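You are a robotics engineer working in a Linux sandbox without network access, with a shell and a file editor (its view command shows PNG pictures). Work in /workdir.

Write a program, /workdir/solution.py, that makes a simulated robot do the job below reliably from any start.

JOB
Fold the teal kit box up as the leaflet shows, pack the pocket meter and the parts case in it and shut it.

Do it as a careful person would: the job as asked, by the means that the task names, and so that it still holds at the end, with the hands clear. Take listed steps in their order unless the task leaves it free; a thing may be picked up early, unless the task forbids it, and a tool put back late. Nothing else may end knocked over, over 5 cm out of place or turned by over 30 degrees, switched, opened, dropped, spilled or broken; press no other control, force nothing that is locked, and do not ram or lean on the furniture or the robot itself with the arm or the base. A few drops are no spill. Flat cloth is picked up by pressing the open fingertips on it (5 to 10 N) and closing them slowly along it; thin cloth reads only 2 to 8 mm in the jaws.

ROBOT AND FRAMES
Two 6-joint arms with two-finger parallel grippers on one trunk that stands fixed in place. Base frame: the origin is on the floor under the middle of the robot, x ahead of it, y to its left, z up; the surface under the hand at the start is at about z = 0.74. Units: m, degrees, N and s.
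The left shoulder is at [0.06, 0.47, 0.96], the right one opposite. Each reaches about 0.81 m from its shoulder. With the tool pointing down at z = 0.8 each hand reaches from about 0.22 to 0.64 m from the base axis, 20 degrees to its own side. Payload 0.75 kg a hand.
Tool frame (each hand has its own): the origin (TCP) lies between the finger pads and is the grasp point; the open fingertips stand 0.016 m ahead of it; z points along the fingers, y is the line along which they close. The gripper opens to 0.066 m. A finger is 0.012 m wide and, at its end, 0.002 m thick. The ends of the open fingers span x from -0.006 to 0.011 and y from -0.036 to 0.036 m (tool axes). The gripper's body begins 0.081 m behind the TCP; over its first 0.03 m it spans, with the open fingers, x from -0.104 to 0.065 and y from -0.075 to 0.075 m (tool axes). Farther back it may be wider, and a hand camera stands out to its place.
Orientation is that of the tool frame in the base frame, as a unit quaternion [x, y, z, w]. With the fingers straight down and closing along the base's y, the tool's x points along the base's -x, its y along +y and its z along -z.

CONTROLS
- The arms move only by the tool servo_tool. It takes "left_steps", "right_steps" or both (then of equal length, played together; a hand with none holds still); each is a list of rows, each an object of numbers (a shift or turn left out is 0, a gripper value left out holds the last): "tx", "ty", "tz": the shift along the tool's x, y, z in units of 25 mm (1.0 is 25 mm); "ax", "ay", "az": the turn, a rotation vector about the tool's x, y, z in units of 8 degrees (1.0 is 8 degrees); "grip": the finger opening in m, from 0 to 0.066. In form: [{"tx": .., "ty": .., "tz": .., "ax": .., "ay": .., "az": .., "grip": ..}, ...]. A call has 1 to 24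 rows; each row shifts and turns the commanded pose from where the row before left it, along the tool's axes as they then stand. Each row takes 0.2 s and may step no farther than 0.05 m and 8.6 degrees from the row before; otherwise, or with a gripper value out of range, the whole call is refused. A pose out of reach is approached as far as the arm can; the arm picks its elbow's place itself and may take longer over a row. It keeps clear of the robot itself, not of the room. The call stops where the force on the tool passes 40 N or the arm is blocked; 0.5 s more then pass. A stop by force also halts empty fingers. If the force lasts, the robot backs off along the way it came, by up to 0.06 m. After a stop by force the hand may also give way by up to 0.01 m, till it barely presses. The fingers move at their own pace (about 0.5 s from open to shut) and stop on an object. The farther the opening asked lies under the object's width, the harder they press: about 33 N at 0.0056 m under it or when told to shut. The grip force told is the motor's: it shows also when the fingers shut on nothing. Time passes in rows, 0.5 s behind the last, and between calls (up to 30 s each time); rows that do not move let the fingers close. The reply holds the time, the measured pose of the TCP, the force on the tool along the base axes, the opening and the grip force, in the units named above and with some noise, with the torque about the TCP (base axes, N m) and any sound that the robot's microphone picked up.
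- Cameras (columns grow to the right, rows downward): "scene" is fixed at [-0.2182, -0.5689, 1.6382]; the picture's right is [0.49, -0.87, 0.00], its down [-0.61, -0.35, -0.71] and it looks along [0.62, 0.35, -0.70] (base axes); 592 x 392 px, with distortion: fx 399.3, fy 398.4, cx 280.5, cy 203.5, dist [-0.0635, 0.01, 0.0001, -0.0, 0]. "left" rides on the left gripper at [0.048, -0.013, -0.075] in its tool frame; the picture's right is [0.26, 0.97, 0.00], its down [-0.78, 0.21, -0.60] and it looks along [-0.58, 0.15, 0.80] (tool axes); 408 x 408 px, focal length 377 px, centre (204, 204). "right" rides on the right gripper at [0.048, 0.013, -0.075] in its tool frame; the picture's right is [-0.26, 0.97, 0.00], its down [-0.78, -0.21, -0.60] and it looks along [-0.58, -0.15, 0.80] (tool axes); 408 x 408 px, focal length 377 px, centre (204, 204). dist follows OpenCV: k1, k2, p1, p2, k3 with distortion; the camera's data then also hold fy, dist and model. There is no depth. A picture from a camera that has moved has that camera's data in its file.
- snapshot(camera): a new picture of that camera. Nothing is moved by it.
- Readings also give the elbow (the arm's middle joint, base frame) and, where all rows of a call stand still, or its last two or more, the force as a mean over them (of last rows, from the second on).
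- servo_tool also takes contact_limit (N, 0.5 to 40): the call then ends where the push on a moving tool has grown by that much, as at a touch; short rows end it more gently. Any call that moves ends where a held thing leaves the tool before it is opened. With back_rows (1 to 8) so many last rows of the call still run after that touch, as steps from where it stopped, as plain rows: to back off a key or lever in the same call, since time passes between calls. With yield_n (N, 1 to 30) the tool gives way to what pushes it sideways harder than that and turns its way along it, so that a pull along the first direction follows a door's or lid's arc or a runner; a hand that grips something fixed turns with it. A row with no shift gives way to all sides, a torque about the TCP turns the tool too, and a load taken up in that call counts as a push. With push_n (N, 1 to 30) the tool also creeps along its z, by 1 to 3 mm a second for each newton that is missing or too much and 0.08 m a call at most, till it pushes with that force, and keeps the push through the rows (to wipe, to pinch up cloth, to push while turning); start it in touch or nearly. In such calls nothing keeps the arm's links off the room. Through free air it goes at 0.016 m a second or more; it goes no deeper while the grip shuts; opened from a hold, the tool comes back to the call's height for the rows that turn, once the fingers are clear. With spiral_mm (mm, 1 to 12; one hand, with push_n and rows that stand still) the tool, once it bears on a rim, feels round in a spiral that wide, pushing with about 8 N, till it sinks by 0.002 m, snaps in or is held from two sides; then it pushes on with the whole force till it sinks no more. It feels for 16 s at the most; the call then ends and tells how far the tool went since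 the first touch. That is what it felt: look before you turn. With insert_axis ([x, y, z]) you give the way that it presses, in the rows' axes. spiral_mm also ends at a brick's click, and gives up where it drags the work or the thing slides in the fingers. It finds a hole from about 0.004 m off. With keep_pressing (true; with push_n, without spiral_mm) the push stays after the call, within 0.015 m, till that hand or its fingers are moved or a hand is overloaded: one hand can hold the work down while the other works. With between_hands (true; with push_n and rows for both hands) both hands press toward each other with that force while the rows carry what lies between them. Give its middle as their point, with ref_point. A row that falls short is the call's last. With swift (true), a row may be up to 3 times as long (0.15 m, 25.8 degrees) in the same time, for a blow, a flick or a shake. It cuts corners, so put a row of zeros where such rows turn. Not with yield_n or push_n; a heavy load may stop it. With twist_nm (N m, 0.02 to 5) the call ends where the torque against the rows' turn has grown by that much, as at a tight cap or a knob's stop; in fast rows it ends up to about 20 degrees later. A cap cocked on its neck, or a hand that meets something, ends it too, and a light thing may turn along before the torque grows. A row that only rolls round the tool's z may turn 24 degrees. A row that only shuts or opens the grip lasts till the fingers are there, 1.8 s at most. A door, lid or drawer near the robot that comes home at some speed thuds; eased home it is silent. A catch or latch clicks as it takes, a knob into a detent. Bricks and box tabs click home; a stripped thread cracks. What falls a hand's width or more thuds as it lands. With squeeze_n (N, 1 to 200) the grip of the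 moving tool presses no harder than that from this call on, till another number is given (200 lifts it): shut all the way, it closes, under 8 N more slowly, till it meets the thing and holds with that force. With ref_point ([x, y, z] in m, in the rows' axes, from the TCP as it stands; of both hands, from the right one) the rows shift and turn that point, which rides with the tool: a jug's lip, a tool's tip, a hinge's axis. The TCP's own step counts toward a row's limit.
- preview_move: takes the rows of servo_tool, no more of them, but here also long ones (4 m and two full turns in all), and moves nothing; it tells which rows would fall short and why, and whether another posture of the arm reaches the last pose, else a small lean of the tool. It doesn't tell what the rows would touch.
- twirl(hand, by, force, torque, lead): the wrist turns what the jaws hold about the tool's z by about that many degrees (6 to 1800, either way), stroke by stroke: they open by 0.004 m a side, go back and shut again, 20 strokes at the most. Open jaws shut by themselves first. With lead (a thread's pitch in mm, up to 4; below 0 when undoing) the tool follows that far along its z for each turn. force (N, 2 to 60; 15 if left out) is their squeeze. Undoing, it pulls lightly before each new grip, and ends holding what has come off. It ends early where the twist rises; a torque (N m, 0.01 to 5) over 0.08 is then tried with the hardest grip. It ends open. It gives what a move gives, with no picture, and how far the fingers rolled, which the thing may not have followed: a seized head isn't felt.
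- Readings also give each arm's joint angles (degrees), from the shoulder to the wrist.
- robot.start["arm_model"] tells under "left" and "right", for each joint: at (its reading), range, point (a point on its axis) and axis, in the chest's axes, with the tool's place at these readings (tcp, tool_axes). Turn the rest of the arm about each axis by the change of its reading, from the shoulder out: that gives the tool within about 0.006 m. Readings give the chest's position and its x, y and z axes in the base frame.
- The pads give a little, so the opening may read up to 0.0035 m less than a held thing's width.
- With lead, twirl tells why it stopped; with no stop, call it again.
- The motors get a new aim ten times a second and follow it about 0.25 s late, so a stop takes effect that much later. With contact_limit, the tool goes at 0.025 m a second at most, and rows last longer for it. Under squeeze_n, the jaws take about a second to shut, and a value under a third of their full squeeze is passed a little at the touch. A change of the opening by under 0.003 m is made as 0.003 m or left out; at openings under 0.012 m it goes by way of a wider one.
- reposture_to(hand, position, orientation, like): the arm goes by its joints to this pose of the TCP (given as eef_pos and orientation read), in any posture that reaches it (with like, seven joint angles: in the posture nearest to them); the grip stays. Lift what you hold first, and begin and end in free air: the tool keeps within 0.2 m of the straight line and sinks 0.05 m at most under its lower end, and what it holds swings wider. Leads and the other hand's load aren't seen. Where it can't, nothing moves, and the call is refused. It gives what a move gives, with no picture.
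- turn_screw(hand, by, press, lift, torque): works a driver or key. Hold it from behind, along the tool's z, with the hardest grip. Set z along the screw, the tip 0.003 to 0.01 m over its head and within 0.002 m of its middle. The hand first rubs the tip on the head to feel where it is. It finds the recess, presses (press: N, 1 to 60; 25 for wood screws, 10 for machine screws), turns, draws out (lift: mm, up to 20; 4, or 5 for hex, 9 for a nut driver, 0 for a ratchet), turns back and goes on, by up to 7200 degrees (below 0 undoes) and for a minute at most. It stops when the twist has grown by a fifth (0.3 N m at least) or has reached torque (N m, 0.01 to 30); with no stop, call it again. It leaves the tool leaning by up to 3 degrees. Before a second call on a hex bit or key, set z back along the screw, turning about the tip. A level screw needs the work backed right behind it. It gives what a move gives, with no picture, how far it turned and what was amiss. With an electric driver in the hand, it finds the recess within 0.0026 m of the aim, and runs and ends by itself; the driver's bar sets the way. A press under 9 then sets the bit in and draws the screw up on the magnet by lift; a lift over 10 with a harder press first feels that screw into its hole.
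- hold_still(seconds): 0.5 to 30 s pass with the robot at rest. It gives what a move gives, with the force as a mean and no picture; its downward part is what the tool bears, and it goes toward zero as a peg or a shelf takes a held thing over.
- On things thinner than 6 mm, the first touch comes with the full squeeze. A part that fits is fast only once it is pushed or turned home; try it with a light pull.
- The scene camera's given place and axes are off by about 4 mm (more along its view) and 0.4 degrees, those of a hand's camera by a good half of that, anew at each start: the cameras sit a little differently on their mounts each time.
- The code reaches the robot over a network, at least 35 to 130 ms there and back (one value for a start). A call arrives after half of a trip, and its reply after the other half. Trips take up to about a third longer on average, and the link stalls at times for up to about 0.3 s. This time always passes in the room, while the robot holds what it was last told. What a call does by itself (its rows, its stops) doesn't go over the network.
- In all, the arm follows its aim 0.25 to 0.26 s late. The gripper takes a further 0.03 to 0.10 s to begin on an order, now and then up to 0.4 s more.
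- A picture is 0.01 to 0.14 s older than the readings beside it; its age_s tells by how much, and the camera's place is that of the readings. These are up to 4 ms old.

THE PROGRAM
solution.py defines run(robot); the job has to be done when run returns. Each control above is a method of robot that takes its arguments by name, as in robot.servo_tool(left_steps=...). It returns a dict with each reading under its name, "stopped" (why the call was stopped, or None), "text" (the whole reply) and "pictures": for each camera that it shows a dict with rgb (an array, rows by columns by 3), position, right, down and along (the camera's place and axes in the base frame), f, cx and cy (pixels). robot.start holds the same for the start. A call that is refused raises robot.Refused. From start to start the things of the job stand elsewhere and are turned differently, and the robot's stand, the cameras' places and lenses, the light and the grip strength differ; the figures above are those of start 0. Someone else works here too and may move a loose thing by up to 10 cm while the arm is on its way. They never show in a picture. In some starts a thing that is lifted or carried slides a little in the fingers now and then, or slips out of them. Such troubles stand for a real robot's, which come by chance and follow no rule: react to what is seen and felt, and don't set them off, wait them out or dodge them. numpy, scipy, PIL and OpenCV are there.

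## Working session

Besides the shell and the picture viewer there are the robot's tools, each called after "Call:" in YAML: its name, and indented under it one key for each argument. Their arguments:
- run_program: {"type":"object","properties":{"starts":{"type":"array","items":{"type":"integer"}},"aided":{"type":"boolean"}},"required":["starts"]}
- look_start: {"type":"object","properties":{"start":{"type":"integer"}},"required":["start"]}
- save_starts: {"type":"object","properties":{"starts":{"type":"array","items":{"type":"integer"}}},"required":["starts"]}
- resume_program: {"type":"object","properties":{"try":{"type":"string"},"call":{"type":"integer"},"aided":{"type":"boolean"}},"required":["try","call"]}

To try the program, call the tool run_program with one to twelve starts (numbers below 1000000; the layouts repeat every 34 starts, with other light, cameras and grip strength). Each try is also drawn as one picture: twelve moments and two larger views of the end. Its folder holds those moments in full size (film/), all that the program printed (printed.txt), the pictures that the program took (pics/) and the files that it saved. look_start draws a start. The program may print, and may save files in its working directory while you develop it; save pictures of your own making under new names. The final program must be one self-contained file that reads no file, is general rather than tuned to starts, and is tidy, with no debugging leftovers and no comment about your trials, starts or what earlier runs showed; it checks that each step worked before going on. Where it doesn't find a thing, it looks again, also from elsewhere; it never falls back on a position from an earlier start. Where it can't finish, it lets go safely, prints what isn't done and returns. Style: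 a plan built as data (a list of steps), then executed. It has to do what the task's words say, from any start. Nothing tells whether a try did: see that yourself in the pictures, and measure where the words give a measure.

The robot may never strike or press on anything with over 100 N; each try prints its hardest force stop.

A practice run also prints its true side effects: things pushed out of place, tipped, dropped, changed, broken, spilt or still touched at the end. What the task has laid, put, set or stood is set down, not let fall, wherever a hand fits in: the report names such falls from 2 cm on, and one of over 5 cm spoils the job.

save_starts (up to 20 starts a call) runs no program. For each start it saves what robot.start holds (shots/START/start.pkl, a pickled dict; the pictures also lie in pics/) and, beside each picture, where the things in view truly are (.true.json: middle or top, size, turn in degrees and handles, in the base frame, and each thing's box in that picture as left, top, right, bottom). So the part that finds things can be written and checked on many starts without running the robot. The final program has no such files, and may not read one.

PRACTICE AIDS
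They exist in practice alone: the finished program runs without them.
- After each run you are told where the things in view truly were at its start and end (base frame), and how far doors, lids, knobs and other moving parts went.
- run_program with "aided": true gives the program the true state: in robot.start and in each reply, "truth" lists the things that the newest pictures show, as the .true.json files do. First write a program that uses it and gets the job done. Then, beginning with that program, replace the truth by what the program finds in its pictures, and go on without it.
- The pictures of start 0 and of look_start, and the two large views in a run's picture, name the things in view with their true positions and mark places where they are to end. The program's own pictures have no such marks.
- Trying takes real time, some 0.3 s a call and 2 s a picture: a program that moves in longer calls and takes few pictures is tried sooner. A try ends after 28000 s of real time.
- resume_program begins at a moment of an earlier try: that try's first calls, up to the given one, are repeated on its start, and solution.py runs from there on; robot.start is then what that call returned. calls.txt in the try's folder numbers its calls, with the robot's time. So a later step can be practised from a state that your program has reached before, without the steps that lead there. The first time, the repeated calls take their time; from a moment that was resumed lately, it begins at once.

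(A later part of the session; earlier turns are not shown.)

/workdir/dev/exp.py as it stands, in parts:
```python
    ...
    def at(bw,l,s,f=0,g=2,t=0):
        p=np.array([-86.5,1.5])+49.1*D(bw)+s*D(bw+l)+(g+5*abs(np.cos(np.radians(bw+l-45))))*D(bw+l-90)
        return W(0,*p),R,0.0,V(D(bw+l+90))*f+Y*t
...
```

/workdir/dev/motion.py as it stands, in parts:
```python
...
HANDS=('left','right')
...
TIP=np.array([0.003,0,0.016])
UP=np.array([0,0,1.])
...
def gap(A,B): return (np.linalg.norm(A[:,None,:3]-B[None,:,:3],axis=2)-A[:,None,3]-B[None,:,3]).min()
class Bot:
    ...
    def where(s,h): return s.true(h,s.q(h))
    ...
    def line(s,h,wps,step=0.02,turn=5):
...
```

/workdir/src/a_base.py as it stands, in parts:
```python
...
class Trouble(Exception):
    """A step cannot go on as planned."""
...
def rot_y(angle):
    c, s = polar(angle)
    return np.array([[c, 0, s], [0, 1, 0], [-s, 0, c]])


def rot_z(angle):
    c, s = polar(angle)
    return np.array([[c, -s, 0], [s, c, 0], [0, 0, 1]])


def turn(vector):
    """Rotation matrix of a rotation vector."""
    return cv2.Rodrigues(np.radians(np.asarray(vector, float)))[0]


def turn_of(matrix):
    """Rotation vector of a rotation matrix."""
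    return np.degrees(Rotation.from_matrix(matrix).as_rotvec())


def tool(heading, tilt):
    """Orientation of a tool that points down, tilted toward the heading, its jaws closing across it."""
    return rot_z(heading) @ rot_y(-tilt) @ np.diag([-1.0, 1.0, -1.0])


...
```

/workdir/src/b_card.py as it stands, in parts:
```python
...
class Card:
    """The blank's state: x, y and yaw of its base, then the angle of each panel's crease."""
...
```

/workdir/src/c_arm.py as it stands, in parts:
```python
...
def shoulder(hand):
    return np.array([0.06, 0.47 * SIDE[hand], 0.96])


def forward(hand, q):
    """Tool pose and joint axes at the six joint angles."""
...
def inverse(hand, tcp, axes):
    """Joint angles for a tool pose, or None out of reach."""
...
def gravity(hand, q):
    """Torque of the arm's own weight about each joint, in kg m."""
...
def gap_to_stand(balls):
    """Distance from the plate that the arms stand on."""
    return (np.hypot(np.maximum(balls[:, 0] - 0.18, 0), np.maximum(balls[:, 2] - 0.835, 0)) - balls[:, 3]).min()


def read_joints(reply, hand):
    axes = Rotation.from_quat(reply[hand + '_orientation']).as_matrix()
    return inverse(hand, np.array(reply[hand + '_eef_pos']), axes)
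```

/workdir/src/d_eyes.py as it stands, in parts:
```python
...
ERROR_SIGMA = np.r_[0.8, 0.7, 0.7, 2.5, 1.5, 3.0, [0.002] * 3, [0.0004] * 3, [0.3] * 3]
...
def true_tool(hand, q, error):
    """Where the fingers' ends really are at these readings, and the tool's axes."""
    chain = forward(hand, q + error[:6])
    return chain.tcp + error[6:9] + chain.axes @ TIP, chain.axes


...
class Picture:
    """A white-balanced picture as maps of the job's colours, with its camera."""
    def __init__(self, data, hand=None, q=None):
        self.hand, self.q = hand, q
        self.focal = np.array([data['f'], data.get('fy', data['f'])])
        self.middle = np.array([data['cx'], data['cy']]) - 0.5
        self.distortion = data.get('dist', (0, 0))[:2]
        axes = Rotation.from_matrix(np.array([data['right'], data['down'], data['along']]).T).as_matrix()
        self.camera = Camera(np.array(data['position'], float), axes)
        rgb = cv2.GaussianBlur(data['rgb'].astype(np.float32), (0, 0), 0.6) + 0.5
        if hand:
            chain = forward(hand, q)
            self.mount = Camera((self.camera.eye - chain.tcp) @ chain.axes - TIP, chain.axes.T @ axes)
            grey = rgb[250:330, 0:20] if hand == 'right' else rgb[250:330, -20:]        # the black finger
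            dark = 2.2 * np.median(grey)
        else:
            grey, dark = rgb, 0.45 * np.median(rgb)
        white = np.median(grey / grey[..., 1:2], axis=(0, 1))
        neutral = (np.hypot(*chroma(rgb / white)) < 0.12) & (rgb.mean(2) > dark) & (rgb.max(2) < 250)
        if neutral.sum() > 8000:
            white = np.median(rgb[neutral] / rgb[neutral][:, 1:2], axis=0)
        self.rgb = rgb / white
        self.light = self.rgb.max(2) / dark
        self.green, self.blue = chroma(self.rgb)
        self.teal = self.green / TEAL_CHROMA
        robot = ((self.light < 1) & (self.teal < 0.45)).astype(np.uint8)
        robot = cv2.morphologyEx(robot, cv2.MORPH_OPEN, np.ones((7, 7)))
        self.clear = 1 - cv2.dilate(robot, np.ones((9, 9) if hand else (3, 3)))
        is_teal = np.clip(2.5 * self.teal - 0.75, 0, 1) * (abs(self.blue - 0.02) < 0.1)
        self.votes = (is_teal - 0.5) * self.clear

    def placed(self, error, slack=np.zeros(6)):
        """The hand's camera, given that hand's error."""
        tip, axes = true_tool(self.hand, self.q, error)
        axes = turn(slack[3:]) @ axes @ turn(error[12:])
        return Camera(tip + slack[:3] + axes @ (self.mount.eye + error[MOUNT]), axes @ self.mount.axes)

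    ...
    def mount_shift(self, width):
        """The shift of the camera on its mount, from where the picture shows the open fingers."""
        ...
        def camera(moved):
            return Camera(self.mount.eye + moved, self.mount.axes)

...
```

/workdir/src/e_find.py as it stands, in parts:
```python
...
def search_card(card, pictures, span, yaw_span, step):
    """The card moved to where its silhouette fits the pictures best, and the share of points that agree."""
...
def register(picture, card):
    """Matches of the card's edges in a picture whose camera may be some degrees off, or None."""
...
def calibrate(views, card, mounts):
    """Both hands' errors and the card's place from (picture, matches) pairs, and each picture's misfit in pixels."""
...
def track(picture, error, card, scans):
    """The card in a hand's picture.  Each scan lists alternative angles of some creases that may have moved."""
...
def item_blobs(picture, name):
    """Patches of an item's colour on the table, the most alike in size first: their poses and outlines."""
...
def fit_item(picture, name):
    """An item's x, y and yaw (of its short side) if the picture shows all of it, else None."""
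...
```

View /workdir/view/a.png

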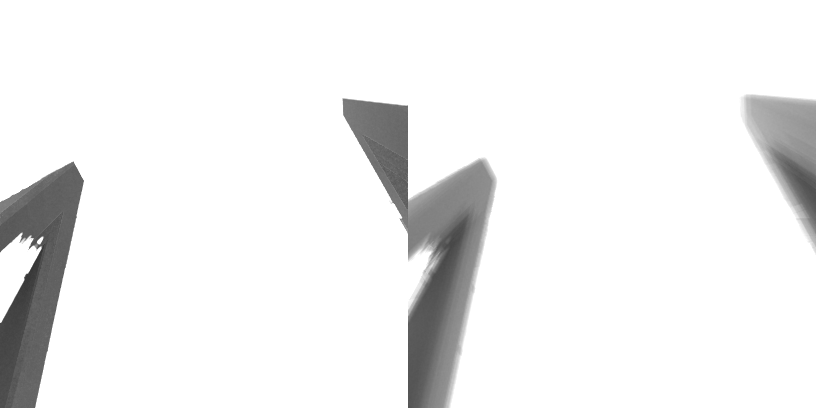

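```bash
cd /workdir; python3 - <<'E'
s=open('src/d_eyes.py').read()
s=s.replace("""rgb[250:330, 0:20] if hand == 'right' else rgb[250:330, -20:]        # the black finger
            dark = 2.2 * np.median(grey)""","""rgb[110:135, -30:] if hand == 'right' else rgb[110:135, :30]         # the black finger
            dark = 1.7 * np.median(grey)""")
open('src/d_eyes.py','w').write(s)
E
cat > src/f_bot.py <<'E'
# ---------------------------------------------------------------- moving
# The joints are soft: each command leads its joint by the sag, the friction and the wanted force.

SAG = np.array([0, -1.5, -0.95, -9.6, -4.3, -46])           # degrees per kg m
STIFFNESS = np.array([2.0, 4.3, 4.3, 0.4, 0.65, 0.15])      # N m per degree
FRICTION = np.array([0.18, 0.53, 0.55, 0.17, 0.31, 0.24])   # degrees
FRICTION_PER_LOAD = np.array([0, 0.5, 0, 0.3, 0, 0])
JOINT_STEP = np.array([3, 3, 4, 6, 5, 7])                   # degrees per row in free air
JOINT_LOW = np.array([-100, -70, 32, -130, 18, -168])
JOINT_HIGH = np.array([100, 68, 160, 130, 120, 168])
OPEN = 0.066
NO_FORCE = np.zeros(3)

# One row of a path: the fingers' ends, the tool's axes, the opening, a force and where in the tool it acts.
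Way = namedtuple('Way', 'tip axes grip force at', defaults=(NO_FORCE, np.zeros(3)))


def between(start, end, step=0.02):
    """Ways along a straight line, the start left out."""
    swivel = turn_of(start.axes.T @ end.axes)
    count = int(max(1, np.ceil(np.linalg.norm(end.tip - start.tip) / step - 1e-6), np.ceil(np.linalg.norm(swivel) / 5 - 1e-6)))
    return [end._replace(tip=start.tip + (end.tip - start.tip) * t, axes=start.axes @ turn(swivel * t))
            for t in np.arange(1, count + 1) / count]


def through(ways, step=0.02):
    return [ways[0]] + [way for start, end in zip(ways, ways[1:]) for way in between(start, end, step)]


def shifted(way, shift, **changes):
    return way._replace(tip=way.tip + shift, **changes)


def either_way_round(ways):
    """The same path with the fingers as given and swapped."""
    return [ways, [way._replace(axes=way.axes * (-1, -1, 1), at=way.at * (-1, -1, 1)) for way in ways]]


def gap_to_leaflet(balls):
    """Distance from the space behind the blank where the leaflet leans."""
    x, y, z, radius = balls.T
    return (np.maximum(0.535 + 0.33 * (z - TABLE) - x, abs(y) - 0.25) - radius).min()


class Arm:
    """One arm's readings, calibration and last commands."""

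    def __init__(self, hand, reply):
        self.hand, self.error = hand, np.zeros(len(ERROR_SIGMA))
        self.q, self.width = read_joints(reply, hand), reply[hand + '_gripper_width']
        self.goal, self.grip = self.q, OPEN
        self.commanded = None               # pose that the next row starts from; unknown after a stop
        self.relaxed = None                 # command without the lead for friction
        self.bias = np.zeros((2, 6))        # further lead that was learnt for rising and falling joints
        self.hold, self.pressing = None, 0

    @property
    def tip(self):
        return true_tool(self.hand, self.q, self.error)[0]

    @property
    def way(self):
        return Way(*true_tool(self.hand, self.goal, self.error), self.grip)

    def hull(self, q=None, width=None):
        return hull(self.hand, (self.q if q is None else q) + self.error[:6], self.width if width is None else width)

    def joints(self, way):
        q = inverse(self.hand, way.tip - way.axes @ TIP - self.error[6:9], way.axes)
        if q is None:
            raise Trouble(f'a place is out of the {self.hand} arm\'s reach')
        return q - self.error[:6]

    def commands(self, qs, ways):
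        """Poses to command so that the joints pass through qs with the ways' forces; and who moved last."""
        poses, reached, heading, travel = [], self.q, np.zeros(6), np.zeros(6)
        for q, way in zip(qs, ways):
            change = q - reached
            now = np.sign(change) * (abs(change) > 0.04) * (self.hold is None)
            travel = np.where(now * heading < 0, 0, travel) + abs(change * now)
            heading, reached = now, np.where(now != 0, q, reached)
            tcp, axes, joint_axes, points = forward(self.hand, q)
            sag = SAG * gravity(self.hand, q)
            load = sag + np.cross(joint_axes, tcp + axes @ (TIP + way.at) - points) @ way.force / STIFFNESS
            friction = heading * (FRICTION + FRICTION_PER_LOAD * np.maximum(abs(load), abs(sag)))
            bias = np.select([heading > 0, heading < 0], self.bias, self.bias.mean(0))
            poses.append(forward(self.hand, q + load + friction + bias)[:2])
        self.relaxed = forward(self.hand, q + load + self.bias.mean(0))[:2]
        return poses, heading * (travel > 0.5)


class Mover:
    """Both arms, with what they must keep clear of."""

    def __init__(self, robot):
        self.robot = robot
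        self.arms = {hand: Arm(hand, robot.start) for hand in HANDS}
        self.card = Card(np.r_[0.42, 0.02, 0, np.zeros(len(NAMES))])
        self.clicks = 0

    def read(self, reply):
        for hand, arm in self.arms.items():
            arm.q, arm.width = read_joints(reply, hand), reply[hand + '_gripper_width']
        self.clicks += sum(line.count('click') for line in reply['text'].split('\n') if line.startswith('heard'))

    def wait(self, seconds):
        self.read(self.robot.hold_still(seconds=seconds))

    def resync(self, hand):
        """Give the arm a command that is known, where it stands."""
        arm = self.arms[hand]
        tcp, axes = forward(hand, arm.q + SAG * gravity(hand, arm.q))[:2]
        self.read(self.robot.reposture_to(hand=hand, position=tcp.tolist(),
                                          orientation=Rotation.from_matrix(axes).as_quat().tolist()))
        arm.commanded, arm.goal = (tcp, axes), arm.q

    def send(self, poses, grips, options):
        """Play commanded poses as rows, in as few calls as can be."""
        done, total = 0, len(next(iter(poses.values())))
        while done < total:
            rows, sources = {hand: [] for hand in poses}, []
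            while done < total:
                moves = {hand: (poses[hand][done][0] - self.arms[hand].commanded[0],
                                turn_of(self.arms[hand].commanded[1].T @ poses[hand][done][1])) for hand in poses}
                parts = int(np.ceil(max(max(np.linalg.norm(shift) / 0.048, np.linalg.norm(swivel) / 8.4, 1e-3)
                                        for shift, swivel in moves.values())))
                if sources and len(sources) + parts > 24:
                    break
                for hand, (shift, swivel) in moves.items():
                    for part in range(parts):
                        axes = self.arms[hand].commanded[1] @ turn(swivel * part / parts)
                        values = np.r_[shift @ axes / 0.025, swivel / 8] / parts
                        rows[hand].append(dict(zip(('tx', 'ty', 'tz', 'ax', 'ay', 'az'), values.tolist()),
                                               grip=float(np.clip(grips[hand][done], 0, OPEN))))
                    self.arms[hand].commanded = poses[hand][done]
                sources += [done] * parts
                done += 1
            reply = self.robot.servo_tool(**{hand + '_steps': steps for hand, steps in rows.items()}, **options)
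            self.read(reply)
            if reply['stopped']:
                row = re.search(r'row (\d+)', reply['text'])
                for hand in poses:
                    arm = self.arms[hand]
                    arm.commanded = forward(hand, arm.q + SAG * gravity(hand, arm.q))[:2]
                self.unsure.update(poses)
                if 'left the tool' not in reply['stopped'] or not row:
                    raise Trouble('the move was stopped: ' + reply['stopped'])
                done = min(sources[int(row.group(1)) - 1] + 1, total - 1)

    def play(self, paths, joints=None, learn=False, **options):
        """Move one or both hands along equally long paths."""
        joints = joints or {hand: [self.arms[hand].joints(way) for way in ways] for hand, ways in paths.items()}
        count = len(next(iter(paths.values())))
        poses, headings, grips = {}, {}, {}
        for hand, arm in self.arms.items():
            if hand in paths:
                poses[hand], headings[hand] = arm.commands(joints[hand], paths[hand])
                grips[hand] = [way.grip for way in paths[hand]]
                arm.goal, arm.grip = joints[hand][-1], grips[hand][-1]
            elif arm.relaxed is not None and not options:
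                poses[hand], grips[hand], arm.relaxed = [arm.relaxed] * count, [arm.grip] * count, None
        self.send(poses, grips, options)
        for hand, heading in headings.items() if learn else ():
            arm = self.arms[hand]
            arm.bias += 0.6 * np.clip(arm.goal - arm.q, -1, 1) * np.array([heading > 0, heading < 0])

    def run(self, hand, ways, share=0.0, **options):
        """Move one hand along ways; the hand that holds the card leans against a share of their force."""
        paths, holder = {hand: ways}, self.arms[OTHER[hand]]
        if share and holder.hold:
            paths[holder.hand] = [holder.way._replace(force=-share * way.force * (1, 1, 0) - UP * holder.pressing) for way in ways]
        self.play(paths, **options)

    def move(self, hand, way, step=0.02, learn=False):
        self.run(hand, between(self.arms[hand].way, way, step), learn=learn)

    def clearance(self, hand, qs, widths, card=False):
        """Least distance from the other arm, the stand, the leaflet, the joints' limits and, if asked, the card."""
        arm, other = self.arms[hand], self.arms[OTHER[hand]].hull()
        points = self.card.points(EDGE_PANEL[::3], EDGE_POINT[::3])
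        raised = np.c_[points, np.full(len(points), 0.012)]
        least = np.inf
        for q, width in zip(qs, np.broadcast_to(widths, len(qs))):
            balls = arm.hull(q, width)
            least = min(least, gap(balls, other) - 0.008, gap_to_stand(balls) - 0.004, gap_to_leaflet(balls) + 0.01,
                        np.minimum(q - JOINT_LOW, JOINT_HIGH - q).min() / 1000)
            if card:
                least = min(least, gap(balls, raised), (balls[:, 2] - balls[:, 3]).min() - TABLE - 0.025)
        return least

    def choose(self, hand, options, card=False, cost=lambda qs: abs(qs[:, 5]).max() / 2e4):
        """The path with the most room; of roomy ones the cheapest."""
        scored = []
        for ways in options:
            try:
                qs = np.array([self.arms[hand].joints(way) for way in ways])
            except Trouble:
                continue
            if len(qs) == 1 or abs(np.diff(qs, axis=0)).max() < 100:
                room = self.clearance(hand, qs[::-2], [way.grip for way in ways[::-2]], card)
                scored.append((min(room, 0.015) - cost(qs), room, ways))
        if not scored or max(room for _, room, _ in scored) < -0.02:
            raise Trouble(f'the {hand} hand has no room for a move')
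        return max(scored, key=lambda entry: entry[0])[2]

    def route(self, hand, goal):
        """Joint angles through free air to a way, and their clearance beyond that of the two ends."""
        arm = self.arms[hand]
        ends = [arm.q, arm.joints(goal)]
        needed = min(0, self.clearance(hand, ends, [arm.width, goal.grip], True))
        best = -np.inf, None
        for back, up in ((0, 0), (0, 0.04), (0, 0.1), (0.06, 0.04), (0.12, 0.06), (0.06, 0.16), (0.2, 0.1)):
            detour = np.array([-0.2 * back, back * SIDE[hand], up])
            try:
                stops = [arm.joints(shifted(way, detour)) for way in (arm.way, goal) if up]
            except Trouble:
                continue
            stops = [ends[0], *stops, ends[1]]
            qs = [q for a, b in zip(stops, stops[1:])
                  for q in np.linspace(a, b, int(max(abs(b - a) / JOINT_STEP)) + 2)[1:]]
            room = self.clearance(hand, qs, goal.grip, True) - needed
            if room > best[0] + 0.002:
                best = room, qs
            if room > -0.001:
                break
        return best

    def fly(self, hand, goal):
        """Go through free air; the other hand makes room if it holds nothing."""
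        arm = self.arms[hand]
        self.release(hand)
        if hand in self.unsure:
            self.resync(hand)
            self.unsure.discard(hand)
        room, qs = self.route(hand, goal)
        if room < -0.004 and not self.arms[OTHER[hand]].hold and not np.array_equal(goal.tip, HOME[hand].tip):
            self.home(OTHER[hand])
            room, qs = self.route(hand, goal)
        if room < -0.025:
            raise Trouble(f'the {hand} hand has no free way')
        self.play({hand: [goal] * len(qs)}, {hand: qs}, learn=True)

    def home(self, hand):
        if np.linalg.norm(self.arms[hand].tip - HOME[hand].tip) > 0.02:
            self.fly(hand, HOME[hand])

    def rise(self, hand, height=0.07):
        way = self.arms[hand].way
        self.run(hand, between(way, shifted(way, UP * 0.01), 0.005) + between(shifted(way, UP * 0.01), shifted(way, UP * height)))

    def press_on(self, hand, way, force):
        """Set the lowest corner of the fingers' ends on a point and bear down."""
        slope = way.axes[2, 0]
        way = shifted(way, way.axes[:, 0] * 0.005 * np.sign(slope) * min(1, abs(slope) * 8))
        self.fly(hand, shifted(way, UP * 0.07))
        self.move(hand, shifted(way, UP * 0.009), learn=True)
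        self.move(hand, shifted(way, UP * -0.001, force=-UP * force), 0.005)

    def release(self, hand):
        arm = self.arms[hand]
        if arm.hold:
            arm.hold = None
            self.rise(hand, 0.08)

    def withdraw(self):
        """After a stop: let go of the card, set down what is carried and draw both hands up."""
        for hand, arm in sorted(self.arms.items(), key=lambda pair: pair[1].hold is not None):
            arm.goal, arm.hold, arm.relaxed = arm.q, None, None
            if arm.commanded is None or arm.tip[2] > TABLE + 0.24:
                continue
            try:
                way = arm.way._replace(grip=min(OPEN, arm.width + 0.015))
                back = shifted(way, -way.axes[:, 2] * 0.03)
                self.run(hand, [way] * 3 + through([way, back, shifted(back, UP * max(0.02, TABLE + 0.11 - back.tip[2]))], 0.01))
            except Trouble as trouble:
                print(f'the {hand} hand could not draw back: {trouble}')


HOME = {hand: Way(np.array([0.33, 0.33 * SIDE[hand], 0.92]), tool(-40 * SIDE[hand], 10), OPEN) for hand in HANDS}


E
sed -i 's/        self.clicks = 0/        self.clicks, self.unsure = 0, set(HANDS)       # unsure: hands whose last command is only estimated/; s/        self.commanded = None               # pose that the next row starts from; unknown after a stop/        self.commanded = forward(hand, self.q)[:2]      # the pose that the next row starts from/; s/if arm.commanded is None or arm.tip/if arm.tip/' src/f_bot.py
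cat > src/g_look.py <<'E'
# ---------------------------------------------------------------- looking

# A hand camera's view: the point of the box frame, the heading and slant of the line of sight, and its length.
View = namedtuple('View', 'hand target heading slant distance')
CALIBRATION_VIEWS = [View('left', (0, 90, 0), -90, 10, 0.32), View('left', (-50, 90, 0), -130, 35, 0.25),
                     View('left', (50, 80, 0), -30, 35, 0.25), View('left', (0, 110, 0), -90, 45, 0.26),
                     View('left', (0, 60, 0), 120, 15, 0.28), View('left', (40, 100, 0), -60, 15, 0.23),
                     View('right', (0, -150, 0), 90, 10, 0.34), View('right', (-50, -130, 0), 130, 35, 0.25),
                     View('right', (60, -130, 0), 30, 35, 0.25), View('right', (0, -120, 0), 90, 45, 0.28),
                     View('right', (0, -240, 0), -120, 15, 0.28), View('right', (40, -250, 0), 60, 20, 0.24)]


class Worker(Mover):
    """The arms together with what their cameras have seen."""

    def __init__(self, robot):
        super().__init__(robot)
        self.items = {}                 # name: x, y and yaw
        self.calibrated = False
        self.mounts = {hand: Picture(robot.start['pictures'][hand], hand, arm.q).mount for hand, arm in self.arms.items()}

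    def snapshot(self, hand=None):
        """A picture of a hand's camera at rest, or of the scene camera."""
        reply = self.robot.snapshot(camera=hand or 'scene')
        data = reply['pictures'][hand or 'scene']
        if hand is None:
            return Picture(data)
        picture = Picture(data, hand, read_joints(reply, hand) if hand + '_eef_pos' in reply else self.arms[hand].q)
        picture.camera = picture.placed(self.arms[hand].error)
        return picture

    def view(self, hand, target, heading, slant, distance, unlike=()):
        """A picture of a point along a line of sight, from the nearest posture or one unlike earlier ones."""
        arm, mount = self.arms[hand], self.mounts[hand]
        sight = rot_z(heading) @ rot_y(-slant) @ -UP
        in_tool = aim(mount.axes @ (0, -0.05, 1), np.array([0, 1.0, 0]))
        options = []
        for spin in range(0, 360, 20):
            axes = aim(sight, rot_z(heading)[:, 1]) @ rot_z(spin) @ in_tool.T
            options.append([Way(target - sight * distance - axes @ mount.eye, axes, OPEN)])

        def cost(qs):
            if len(unlike):
                return -min(np.linalg.norm(qs[0] - q) for q in unlike) / 2e4
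            return max(abs(qs[0] - arm.q) / JOINT_STEP) / 3e3 + max(0, 60 - qs[0, 2]) / 2e3 + max(0, 35 - qs[0, 4]) / 2e3

        self.fly(hand, self.choose(hand, options, True, cost)[0])
        return self.snapshot(hand)

    def card_view(self, view, unlike=()):
        return self.view(view.hand, self.card.at(*view.target), self.card.yaw + view.heading, view.slant, view.distance, unlike)

    def find_card(self, pictures):
        card, _ = search_card(self.card, pictures, 0.24 if not self.calibrated else 0.13, 60 if not self.calibrated else 30, 0.016)
        self.card, share = search_card(card, pictures, 0.02, 6, 0.004)
        return share

    def survey(self):
        """Find the flat blank and calibrate both hands on it."""
        for hand in HANDS:
            self.home(hand)
        pictures = [self.snapshot()]
        if self.find_card(pictures) < 0.6:
            for hand in HANDS:
                pictures.append(self.view(hand, np.array([0.42, 0.08 * SIDE[hand], TABLE]), -60 * SIDE[hand], 20, 0.42))
                self.home(hand)
            self.find_card(pictures)
        views, shifts = [], {hand: [] for hand in HANDS}
        for view in CALIBRATION_VIEWS:
            self.home(OTHER[view.hand])
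            try:
                picture = self.card_view(view, [picture.q for picture, _ in views if picture.hand == view.hand])
            except Trouble:
                continue
            shifts[view.hand].append(picture.mount_shift(self.arms[view.hand].width))
            matches = register(picture, self.card)
            if matches:
                views.append((picture, matches))
        while all(sum(picture.hand == hand for picture, _ in views) >= 4 for hand in HANDS):
            card, errors, strain = calibrate(views, self.card, {hand: np.median(shifts[hand], axis=0) for hand in HANDS})
            if strain.max() < 1:
                self.card, self.calibrated = card, True
                for hand, arm in self.arms.items():
                    arm.error = errors[hand]
                return
            del views[strain.argmax()]

    def look(self, view, scans=()):
        """Update the card's state from a view; where it is not made out, search for it and look from elsewhere."""
        if not self.arms[OTHER[view.hand]].hold:
            self.home(OTHER[view.hand])
        for heading, slant, farther in ((0, 0, 0), (30, 5, 0.03), (-30, 5, 0.03), (0, -15, 0.06)):
            try:
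                picture = self.card_view(view._replace(heading=view.heading + heading, slant=view.slant + slant,
                                                       distance=view.distance + farther))
            except Trouble:
                continue
            for search in (False, True):
                card = self.card
                if search:
                    card, _ = search_card(card, [picture, self.snapshot()], 0.12, 24, 0.01)
                    card, _ = search_card(card, [picture], 0.012, 3, 0.003)
                sighting = track(picture, self.arms[view.hand].error, card, scans)
                if sighting.found.sum() > max(45, 0.62 * sighting.shown.sum()):
                    self.card = sighting.card
                    return
        raise Trouble('the box cannot be made out')

    def hand_for(self, name):
        return 'left' if self.items[name][1] > 0 else 'right'

    def look_for(self, name):
        """Find an item: where it was last, where the scene camera shows its colour, then all over the bench."""
        def places():
            if name in self.items:
                yield self.items[name][:2]
            for pose, _ in item_blobs(self.snapshot(), name)[:2]:
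                yield pose[:2]
            usual = 1 if name == 'pocket meter' else -1
            yield from (np.array([x, y * usual]) for y in (0.35, 0.12, 0.55, -0.12, -0.35) for x in (0.34, 0.52))

        for place in places():
            for distance in (0.3, 0.26):
                hand = 'left' if place[1] > 0 else 'right'
                try:
                    self.home(OTHER[hand])
                    reach = place - shoulder(hand)[:2]
                    picture = self.view(hand, np.r_[place, TABLE], np.degrees(np.arctan2(reach[1], reach[0])),
                                        np.interp(np.linalg.norm(reach), [0.35, 0.6], [5, 25]), distance)
                except Trouble:
                    break
                pose, blobs = fit_item(picture, name), item_blobs(picture, name)
                if pose is not None:
                    self.items[name] = pose
                    return
                if not blobs:
                    break
                place = blobs[0][0][:2]
        raise Trouble(f'the {name} is nowhere to be seen')


E
```

```text
(no output)
```

```bash
cd /workdir; ls; wc -l src/*.py dev/*.py; cat mk o res mont; cat src/a_base.py src/b_card.py
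```

```text
dev
mk
mont
o
pics
res
runs
shots
solution.py
src
start0
view
    92 src/a_base.py
   168 src/b_card.py
    81 src/c_arm.py
   137 src/d_eyes.py
   174 src/e_find.py
   281 src/f_bot.py
   141 src/g_look.py
    22 dev/an1.py
    17 dev/an2.py
    16 dev/an3.py
    24 dev/an4.py
    13 dev/an5.py
    19 dev/an6.py
    13 dev/an7.py
   107 dev/base0.py
    33 dev/calm.py
    25 dev/exp.py
    24 dev/fing.py
    70 dev/fit0.py
    88 dev/fit1.py
    23 dev/kp.py
    10 dev/kp2.py
    10 dev/kp3.py
    21 dev/maps.py
   209 dev/motion.py
    11 dev/ortho.py
    54 dev/pnp.py
   192 dev/prim.py
   273 dev/prim_old.py
    16 dev/t_scene.py
    19 dev/wls.py
  2383 total
#!/bin/bash
cd /workdir; cat dev/motion.py dev/prim.py dev/exp.py > solution.py; python3 -c "import ast;ast.parse(open('solution.py').read())"
#!/bin/bash
d=$(ls -d /workdir/runs/*_start* | sort | tail -1); n=$(basename $d | cut -d_ -f1)
for x in /workdir/runs/${n}_*; do echo "== $x"; cat $x/out.txt | sed 's/| box/|/; s/, 0.74.\]/]/; s/ (the readings are from.*//' | cut -c1-200; tail -4 $x/printed.txt; done; date
#!/usr/bin/env python3
import sys,pickle,glob
d=glob.glob(f'/workdir/runs/{sys.argv[1]}*')[0]
log=pickle.load(open(d+'/log.pkl','rb'))
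e=[e for e in log if e['n']==int(sys.argv[2])][-1]
pickle.dump({k:v for k,v in e.items() if k not in('r','read')},open('/workdir/dev/resume.pkl','wb')); print(d,e['t'],e['kind'])
#!/usr/bin/env python3
# mont [run] pattern... : tile pictures of a run into view/a.png
import sys,glob,os,cv2,numpy as np
args=sys.argv[1:]; scale=1.0; cols=3
while args and args[0].startswith('-'):
    if args[0]=='-s': scale=float(args[1])
    if args[0]=='-c': cols=int(args[1])
    args=args[2:]
d=sorted(glob.glob('/workdir/runs/*_start*'))[-1]
if args and '_start' in args[0]: d='/workdir/runs/'+args[0]; args=args[1:]
fs=[f for a in (args or ['pics/*.png']) for f in sorted(glob.glob(d+'/'+a))]
ims=[]
for f in fs:
    im=cv2.resize(cv2.imread(f),None,fx=scale,fy=scale,interpolation=cv2.INTER_CUBIC if scale>1 else cv2.INTER_AREA); cv2.putText(im,os.path.basename(f)[:-4],(4,14),0,0.45,(0,255,255),1); ims.append(im)
H=max(i.shape[0] for i in ims); W=max(i.shape[1] for i in ims); cols=min(cols,len(ims)); rows=-(-len(ims)//cols)
o=np.zeros((H*rows,W*cols,3),np.uint8)
for k,i in enumerate(ims): o[k//cols*H:k//cols*H+i.shape[0],k%cols*W:k%cols*W+i.shape[1]]=i
cv2.imwrite('/workdir/view/a.png',o); print(len(ims),o.shape)
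"""Fold the teal kit box, pack the pocket meter and the parts case in it and shut it.

The hand cameras are calibrated on the flat blank.  A hinged model of the card is fitted to their
pictures before and after every step, and each step of PLAN is repeated until its goal is seen.
Lengths are in metres in the base frame and in millimetres in the box frame; angles are in degrees.
"""
import re
from collections import namedtuple

import cv2
import numpy as np
from scipy.ndimage import map_coordinates
from scipy.spatial.transform import Rotation

TABLE = 0.74
UP = np.array([0.0, 0.0, 1.0])
HANDS = ('left', 'right')
OTHER = {'left': 'right', 'right': 'left'}
SIDE = {'left': 1, 'right': -1}


class Trouble(Exception):
    """A step cannot go on as planned."""


# ---------------------------------------------------------------- geometry

def unit(v):
    v = np.asarray(v, float)
    return v / np.linalg.norm(v, axis=-1, keepdims=True)


def polar(angle):
    return np.array([np.cos(np.radians(angle)), np.sin(np.radians(angle))])


def rot_x(angle):
    c, s = polar(angle)
    return np.array([[1, 0, 0], [0, c, -s], [0, s, c]])


def rot_y(angle):
    c, s = polar(angle)
    return np.array([[c, 0, s], [0, 1, 0], [-s, 0, c]])


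def rot_z(angle):
    c, s = polar(angle)
    return np.array([[c, -s, 0], [s, c, 0], [0, 0, 1]])


def turn(vector):
    """Rotation matrix of a rotation vector."""
    return cv2.Rodrigues(np.radians(np.asarray(vector, float)))[0]


def turn_of(matrix):
    """Rotation vector of a rotation matrix."""
    return np.degrees(Rotation.from_matrix(matrix).as_rotvec())


def tool(heading, tilt):
    """Orientation of a tool that points down, tilted toward the heading, its jaws closing across it."""
    return rot_z(heading) @ rot_y(-tilt) @ np.diag([-1.0, 1.0, -1.0])


def aim(along, closing):
    """Orientation of a tool whose fingers point along one vector and close along another."""
    z = unit(along)
    y = unit(closing - z * np.dot(closing, z))
    return np.array([np.cross(y, z), y, z]).T


def solve(residuals, start, mean, sigma, scale, rounds=2):
    """Robust Gauss-Newton fit with a Gaussian prior; parameters whose sigma is 0 stay as they are."""
    x = np.array(start, float)
    free = np.flatnonzero(sigma)
    for _ in range(rounds):
        r = residuals(x)
        jacobian = np.zeros((len(r), len(free)))
        for column, i in enumerate(free):
            moved = x.copy()
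            moved[i] += 1e-3 * sigma[i]
            jacobian[:, column] = (residuals(moved) - r) / 1e-3
        offset, step = (x - mean)[free] / sigma[free], np.zeros(len(free))
        for _ in range(4):
            weighted = jacobian.T / (scale ** 2 + (r + jacobian @ step) ** 2) / 2
            step = -np.linalg.solve(weighted @ jacobian + np.eye(len(free)), weighted @ r + offset)
        x[free] += step * sigma[free]
    return x


# ---------------------------------------------------------------- the card
# Box frame: origin under the middle of the base, Y toward the front wall, X away from the robot.

Panel = namedtuple('Panel', 'parent crease outward outline')
HALF_CARD = 1.5
FAR, NEAR = 1, -1
FRONT, BACK = 1, -1


def side_name(side):
    return 'far side' if side == FAR else 'near side'


def ear_name(side, end):
    return ('far ' if side == FAR else 'near ') + ('front ear' if end == FRONT else 'back ear')


def wing_name(side):
    return 'far wing' if side == FAR else 'near wing'


def cut_panels():
    """The panels of the flat blank, each after the one that it hangs on."""
    def strip(parent, y0, half0, y1, half1):
        outline = [(-half0, y0), (half0, y0), (half1, y1), (-half1, y1)]
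        return Panel(parent, (0, y0), (0, np.sign(y1 - y0)), np.array(outline, float))

    panels = {'base': strip(None, -86.5, 86.5, 86.5, 86.5),
              'front wall': strip('base', 86.5, 88, 135.7, 88),
              'wall top': strip('front wall', 135.7, 84.5, 142.4, 84.5),
              'inner wall': strip('wall top', 142.4, 84, 189.1, 81),
              'back wall': strip('base', -86.5, 86.5, -135.6, 86.5),
              'lid': strip('back wall', -135.6, 82, -298.7, 82),
              'flap': strip('lid', -298.7, 77, -339.1, 65.3)}
    wall = np.array([(86.5, -83.3), (135.4, -83.3), (135.4, 83.3), (86.5, 83.3)])
    wing = np.array([(82, -141.5), (91, -143), (101, -150.7), (106, -157), (122.9, -187), (122.9, -275.7), (82, -292)])
    tab = np.array([(32, 189.1), (65, 189.1), (65, 192.2), (32, 192.2)])
    for side in (FAR, NEAR):
        panels[side_name(side)] = Panel('base', (side * 86.5, 0), (side, 0), wall * (side, 1))
        panels[wing_name(side)] = Panel('lid', (side * 82, 0), (side, 0), wing * (side, 1))
        panels[f'tab {side}'] = Panel('inner wall', (0, 189.1), (0, 1), tab * (side, 1))
        for end, tip in ((FRONT, 142.8), (BACK, 139.7)):
            ear = np.array([(89.5, 83.3), (133.7, 83.3), (133.7, tip - 18.8), (123.5, tip), (89.5, tip)])
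            panels[ear_name(side, end)] = Panel(side_name(side), (0, end * 83.3), (0, end), ear * (side, end))
    return panels


PANELS = cut_panels()
NAMES = list(PANELS)
SLOTS = [np.array([(30, 77.4), (66, 77.4), (66, 82), (30, 82)]) * (side, 1) for side in (FAR, NEAR)]


def sides_of(outline):
    """Starts, ends and outward normals of the sides of a convex outline."""
    ends = np.roll(outline, -1, axis=0)
    normals = unit(ends - outline)[:, ::-1] * (1, -1)
    return outline, ends, normals * np.sign(((outline - outline.mean(0)) * normals).sum(1))[:, None]


SIDES = [sides_of(panel.outline) for panel in PANELS.values()]


def depth_in(index, points):
    """How far flat points lie inside a panel; negative outside it."""
    starts, _, normals = SIDES[index]
    return ((starts * normals).sum(1) - points @ normals.T).min(1)


def sample_edges(spacing=5):
    """Points along all panel outlines: their panel, place, outward normal and whether the card is cut there."""
    outlines = [(i, sides, 1) for i, sides in enumerate(SIDES)] + [(0, sides_of(slot), -1) for slot in SLOTS]
    rows = []
    for index, sides, sign in outlines:
        for start, end, normal in zip(*sides):
            count = int(np.linalg.norm(end - start) / spacing)
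            rows += [(index, *(start + (end - start) * (k + 0.5) / count), *(normal * sign), sign) for k in range(count)]
    rows = np.array(rows)
    points, normals = rows[:, 1:3], rows[:, 3:5]
    joined = np.max([depth_in(i, points + normals * 0.5) for i in range(len(NAMES))], axis=0) > 0
    return rows[:, 0].astype(int), points, normals, ~joined | (rows[:, 5] < 0)


def sample_faces(spacing=12):
    """Points well inside the panels: their panel and place."""
    grid = np.mgrid[-132:133:spacing, -336:190:spacing].reshape(2, -1).T.astype(float)
    inside = np.array([depth_in(i, grid) for i in range(len(NAMES))])
    keep = inside.max(0) > 4
    return inside.argmax(0)[keep], grid[keep]


EDGE_PANEL, EDGE_POINT, EDGE_NORMAL, EDGE_CUT = sample_edges()
FACE_PANEL, FACE_POINT = sample_faces()


class Card:
    """The blank's state: x, y and yaw of its base, then the angle of each panel's crease."""

    def __init__(self, state):
        self.state = np.array(state, float)
        self.centre, self.yaw = np.array([*self.state[:2], TABLE]), self.state[2]
        self.axes = rot_z(self.yaw)
        self.x, self.y = self.axes[:, 0], self.axes[:, 1]
        turns, shifts = [self.axes], [self.at(0, 0, HALF_CARD)]
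        for name in NAMES[1:]:
            parent, crease, outward, _ = PANELS[name]
            crease, k = np.array([*crease, 0]) / 1000, NAMES.index(parent)
            turns.append(turns[k] @ turn(np.array([outward[1], -outward[0], 0]) * self[name]))
            shifts.append(shifts[k] + (turns[k] - turns[-1]) @ crease)
        self.turns, self.shifts = np.array(turns), np.array(shifts)

    def __getitem__(self, name):
        return self.state[3 + NAMES.index(name)]

    def bent(self, angles):
        """The same card with some creases at other angles."""
        state = self.state.copy()
        for name, angle in angles.items():
            state[3 + NAMES.index(name)] = angle
        return Card(state)

    def placed(self, pose):
        """The same card at another x, y and yaw."""
        return Card(np.r_[pose, self.state[3:]])

    def at(self, x, y, z=0.0):
        """Base-frame place of a point of the box frame."""
        return self.centre + self.axes @ np.array([x, y, z]) / 1000

    def vectors(self, panels, flat):
        return np.einsum('nij,nj->ni', self.turns[panels, :, :2], flat)

    def points(self, panels, flat, lift=0.0):
        """Base-frame places of points of the flat blank, lifted off their panel's middle plane."""
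        return self.shifts[panels] + (self.vectors(panels, flat) + self.turns[panels, :, 2] * np.reshape(lift, (-1, 1))) / 1000

    def behind(self, eye, points, own):
        """How far beyond each point the ray from the eye first meets another panel (negative: before it)."""
        rays = points - eye
        first = np.full(len(points), np.inf)
        for i, (axes, shift) in enumerate(zip(self.turns, self.shifts)):
            origin, way = (eye - shift) @ axes, rays @ axes
            reach = -origin[2] / np.where(abs(way[:, 2]) < 1e-9, 1e-9, way[:, 2])
            hit = (reach > 0) & (own != i) & (depth_in(i, (origin[:2] + way[:, :2] * reach[:, None]) * 1000) > 0)
            first = np.where(hit, np.minimum(first, reach), first)
        return (first - 1) * np.linalg.norm(rays, axis=1)

    def facing(self, eye, panels, flat):
        """Cosine between each point's panel normal and its way to the eye."""
        return (unit(eye - self.points(panels, flat)) * self.turns[panels, :, 2]).sum(1)

    def visible_edges(self, eye):
        """Edge samples where the eye sees a teal face end, and that face's lift."""
        facing = self.facing(eye, EDGE_PANEL, EDGE_POINT)
        lift = HALF_CARD * np.sign(facing)
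        inner, outer = (self.points(EDGE_PANEL, EDGE_POINT + EDGE_NORMAL * d, lift) for d in (-2, 3))
        ends_seen = EDGE_CUT & ((unit(eye - outer) * self.vectors(EDGE_PANEL, EDGE_NORMAL)).sum(1) > 0.35)
        beyond = self.behind(eye, outer, EDGE_PANEL)
        clear = (abs(facing) > 0.12) & (self.behind(eye, inner, EDGE_PANEL) > 0)
        seen = np.flatnonzero(clear & (np.isinf(beyond) | (ends_seen & (beyond > 0.008))))
        return seen, lift[seen]

    def visible_faces(self, eye):
        """Places of the face samples that the eye sees, and their panels."""
        points = self.points(FACE_PANEL, FACE_POINT, HALF_CARD * np.sign(self.facing(eye, FACE_PANEL, FACE_POINT)))
        seen = self.behind(eye, points, FACE_PANEL) > 0
        return points[seen], FACE_PANEL[seen]
```

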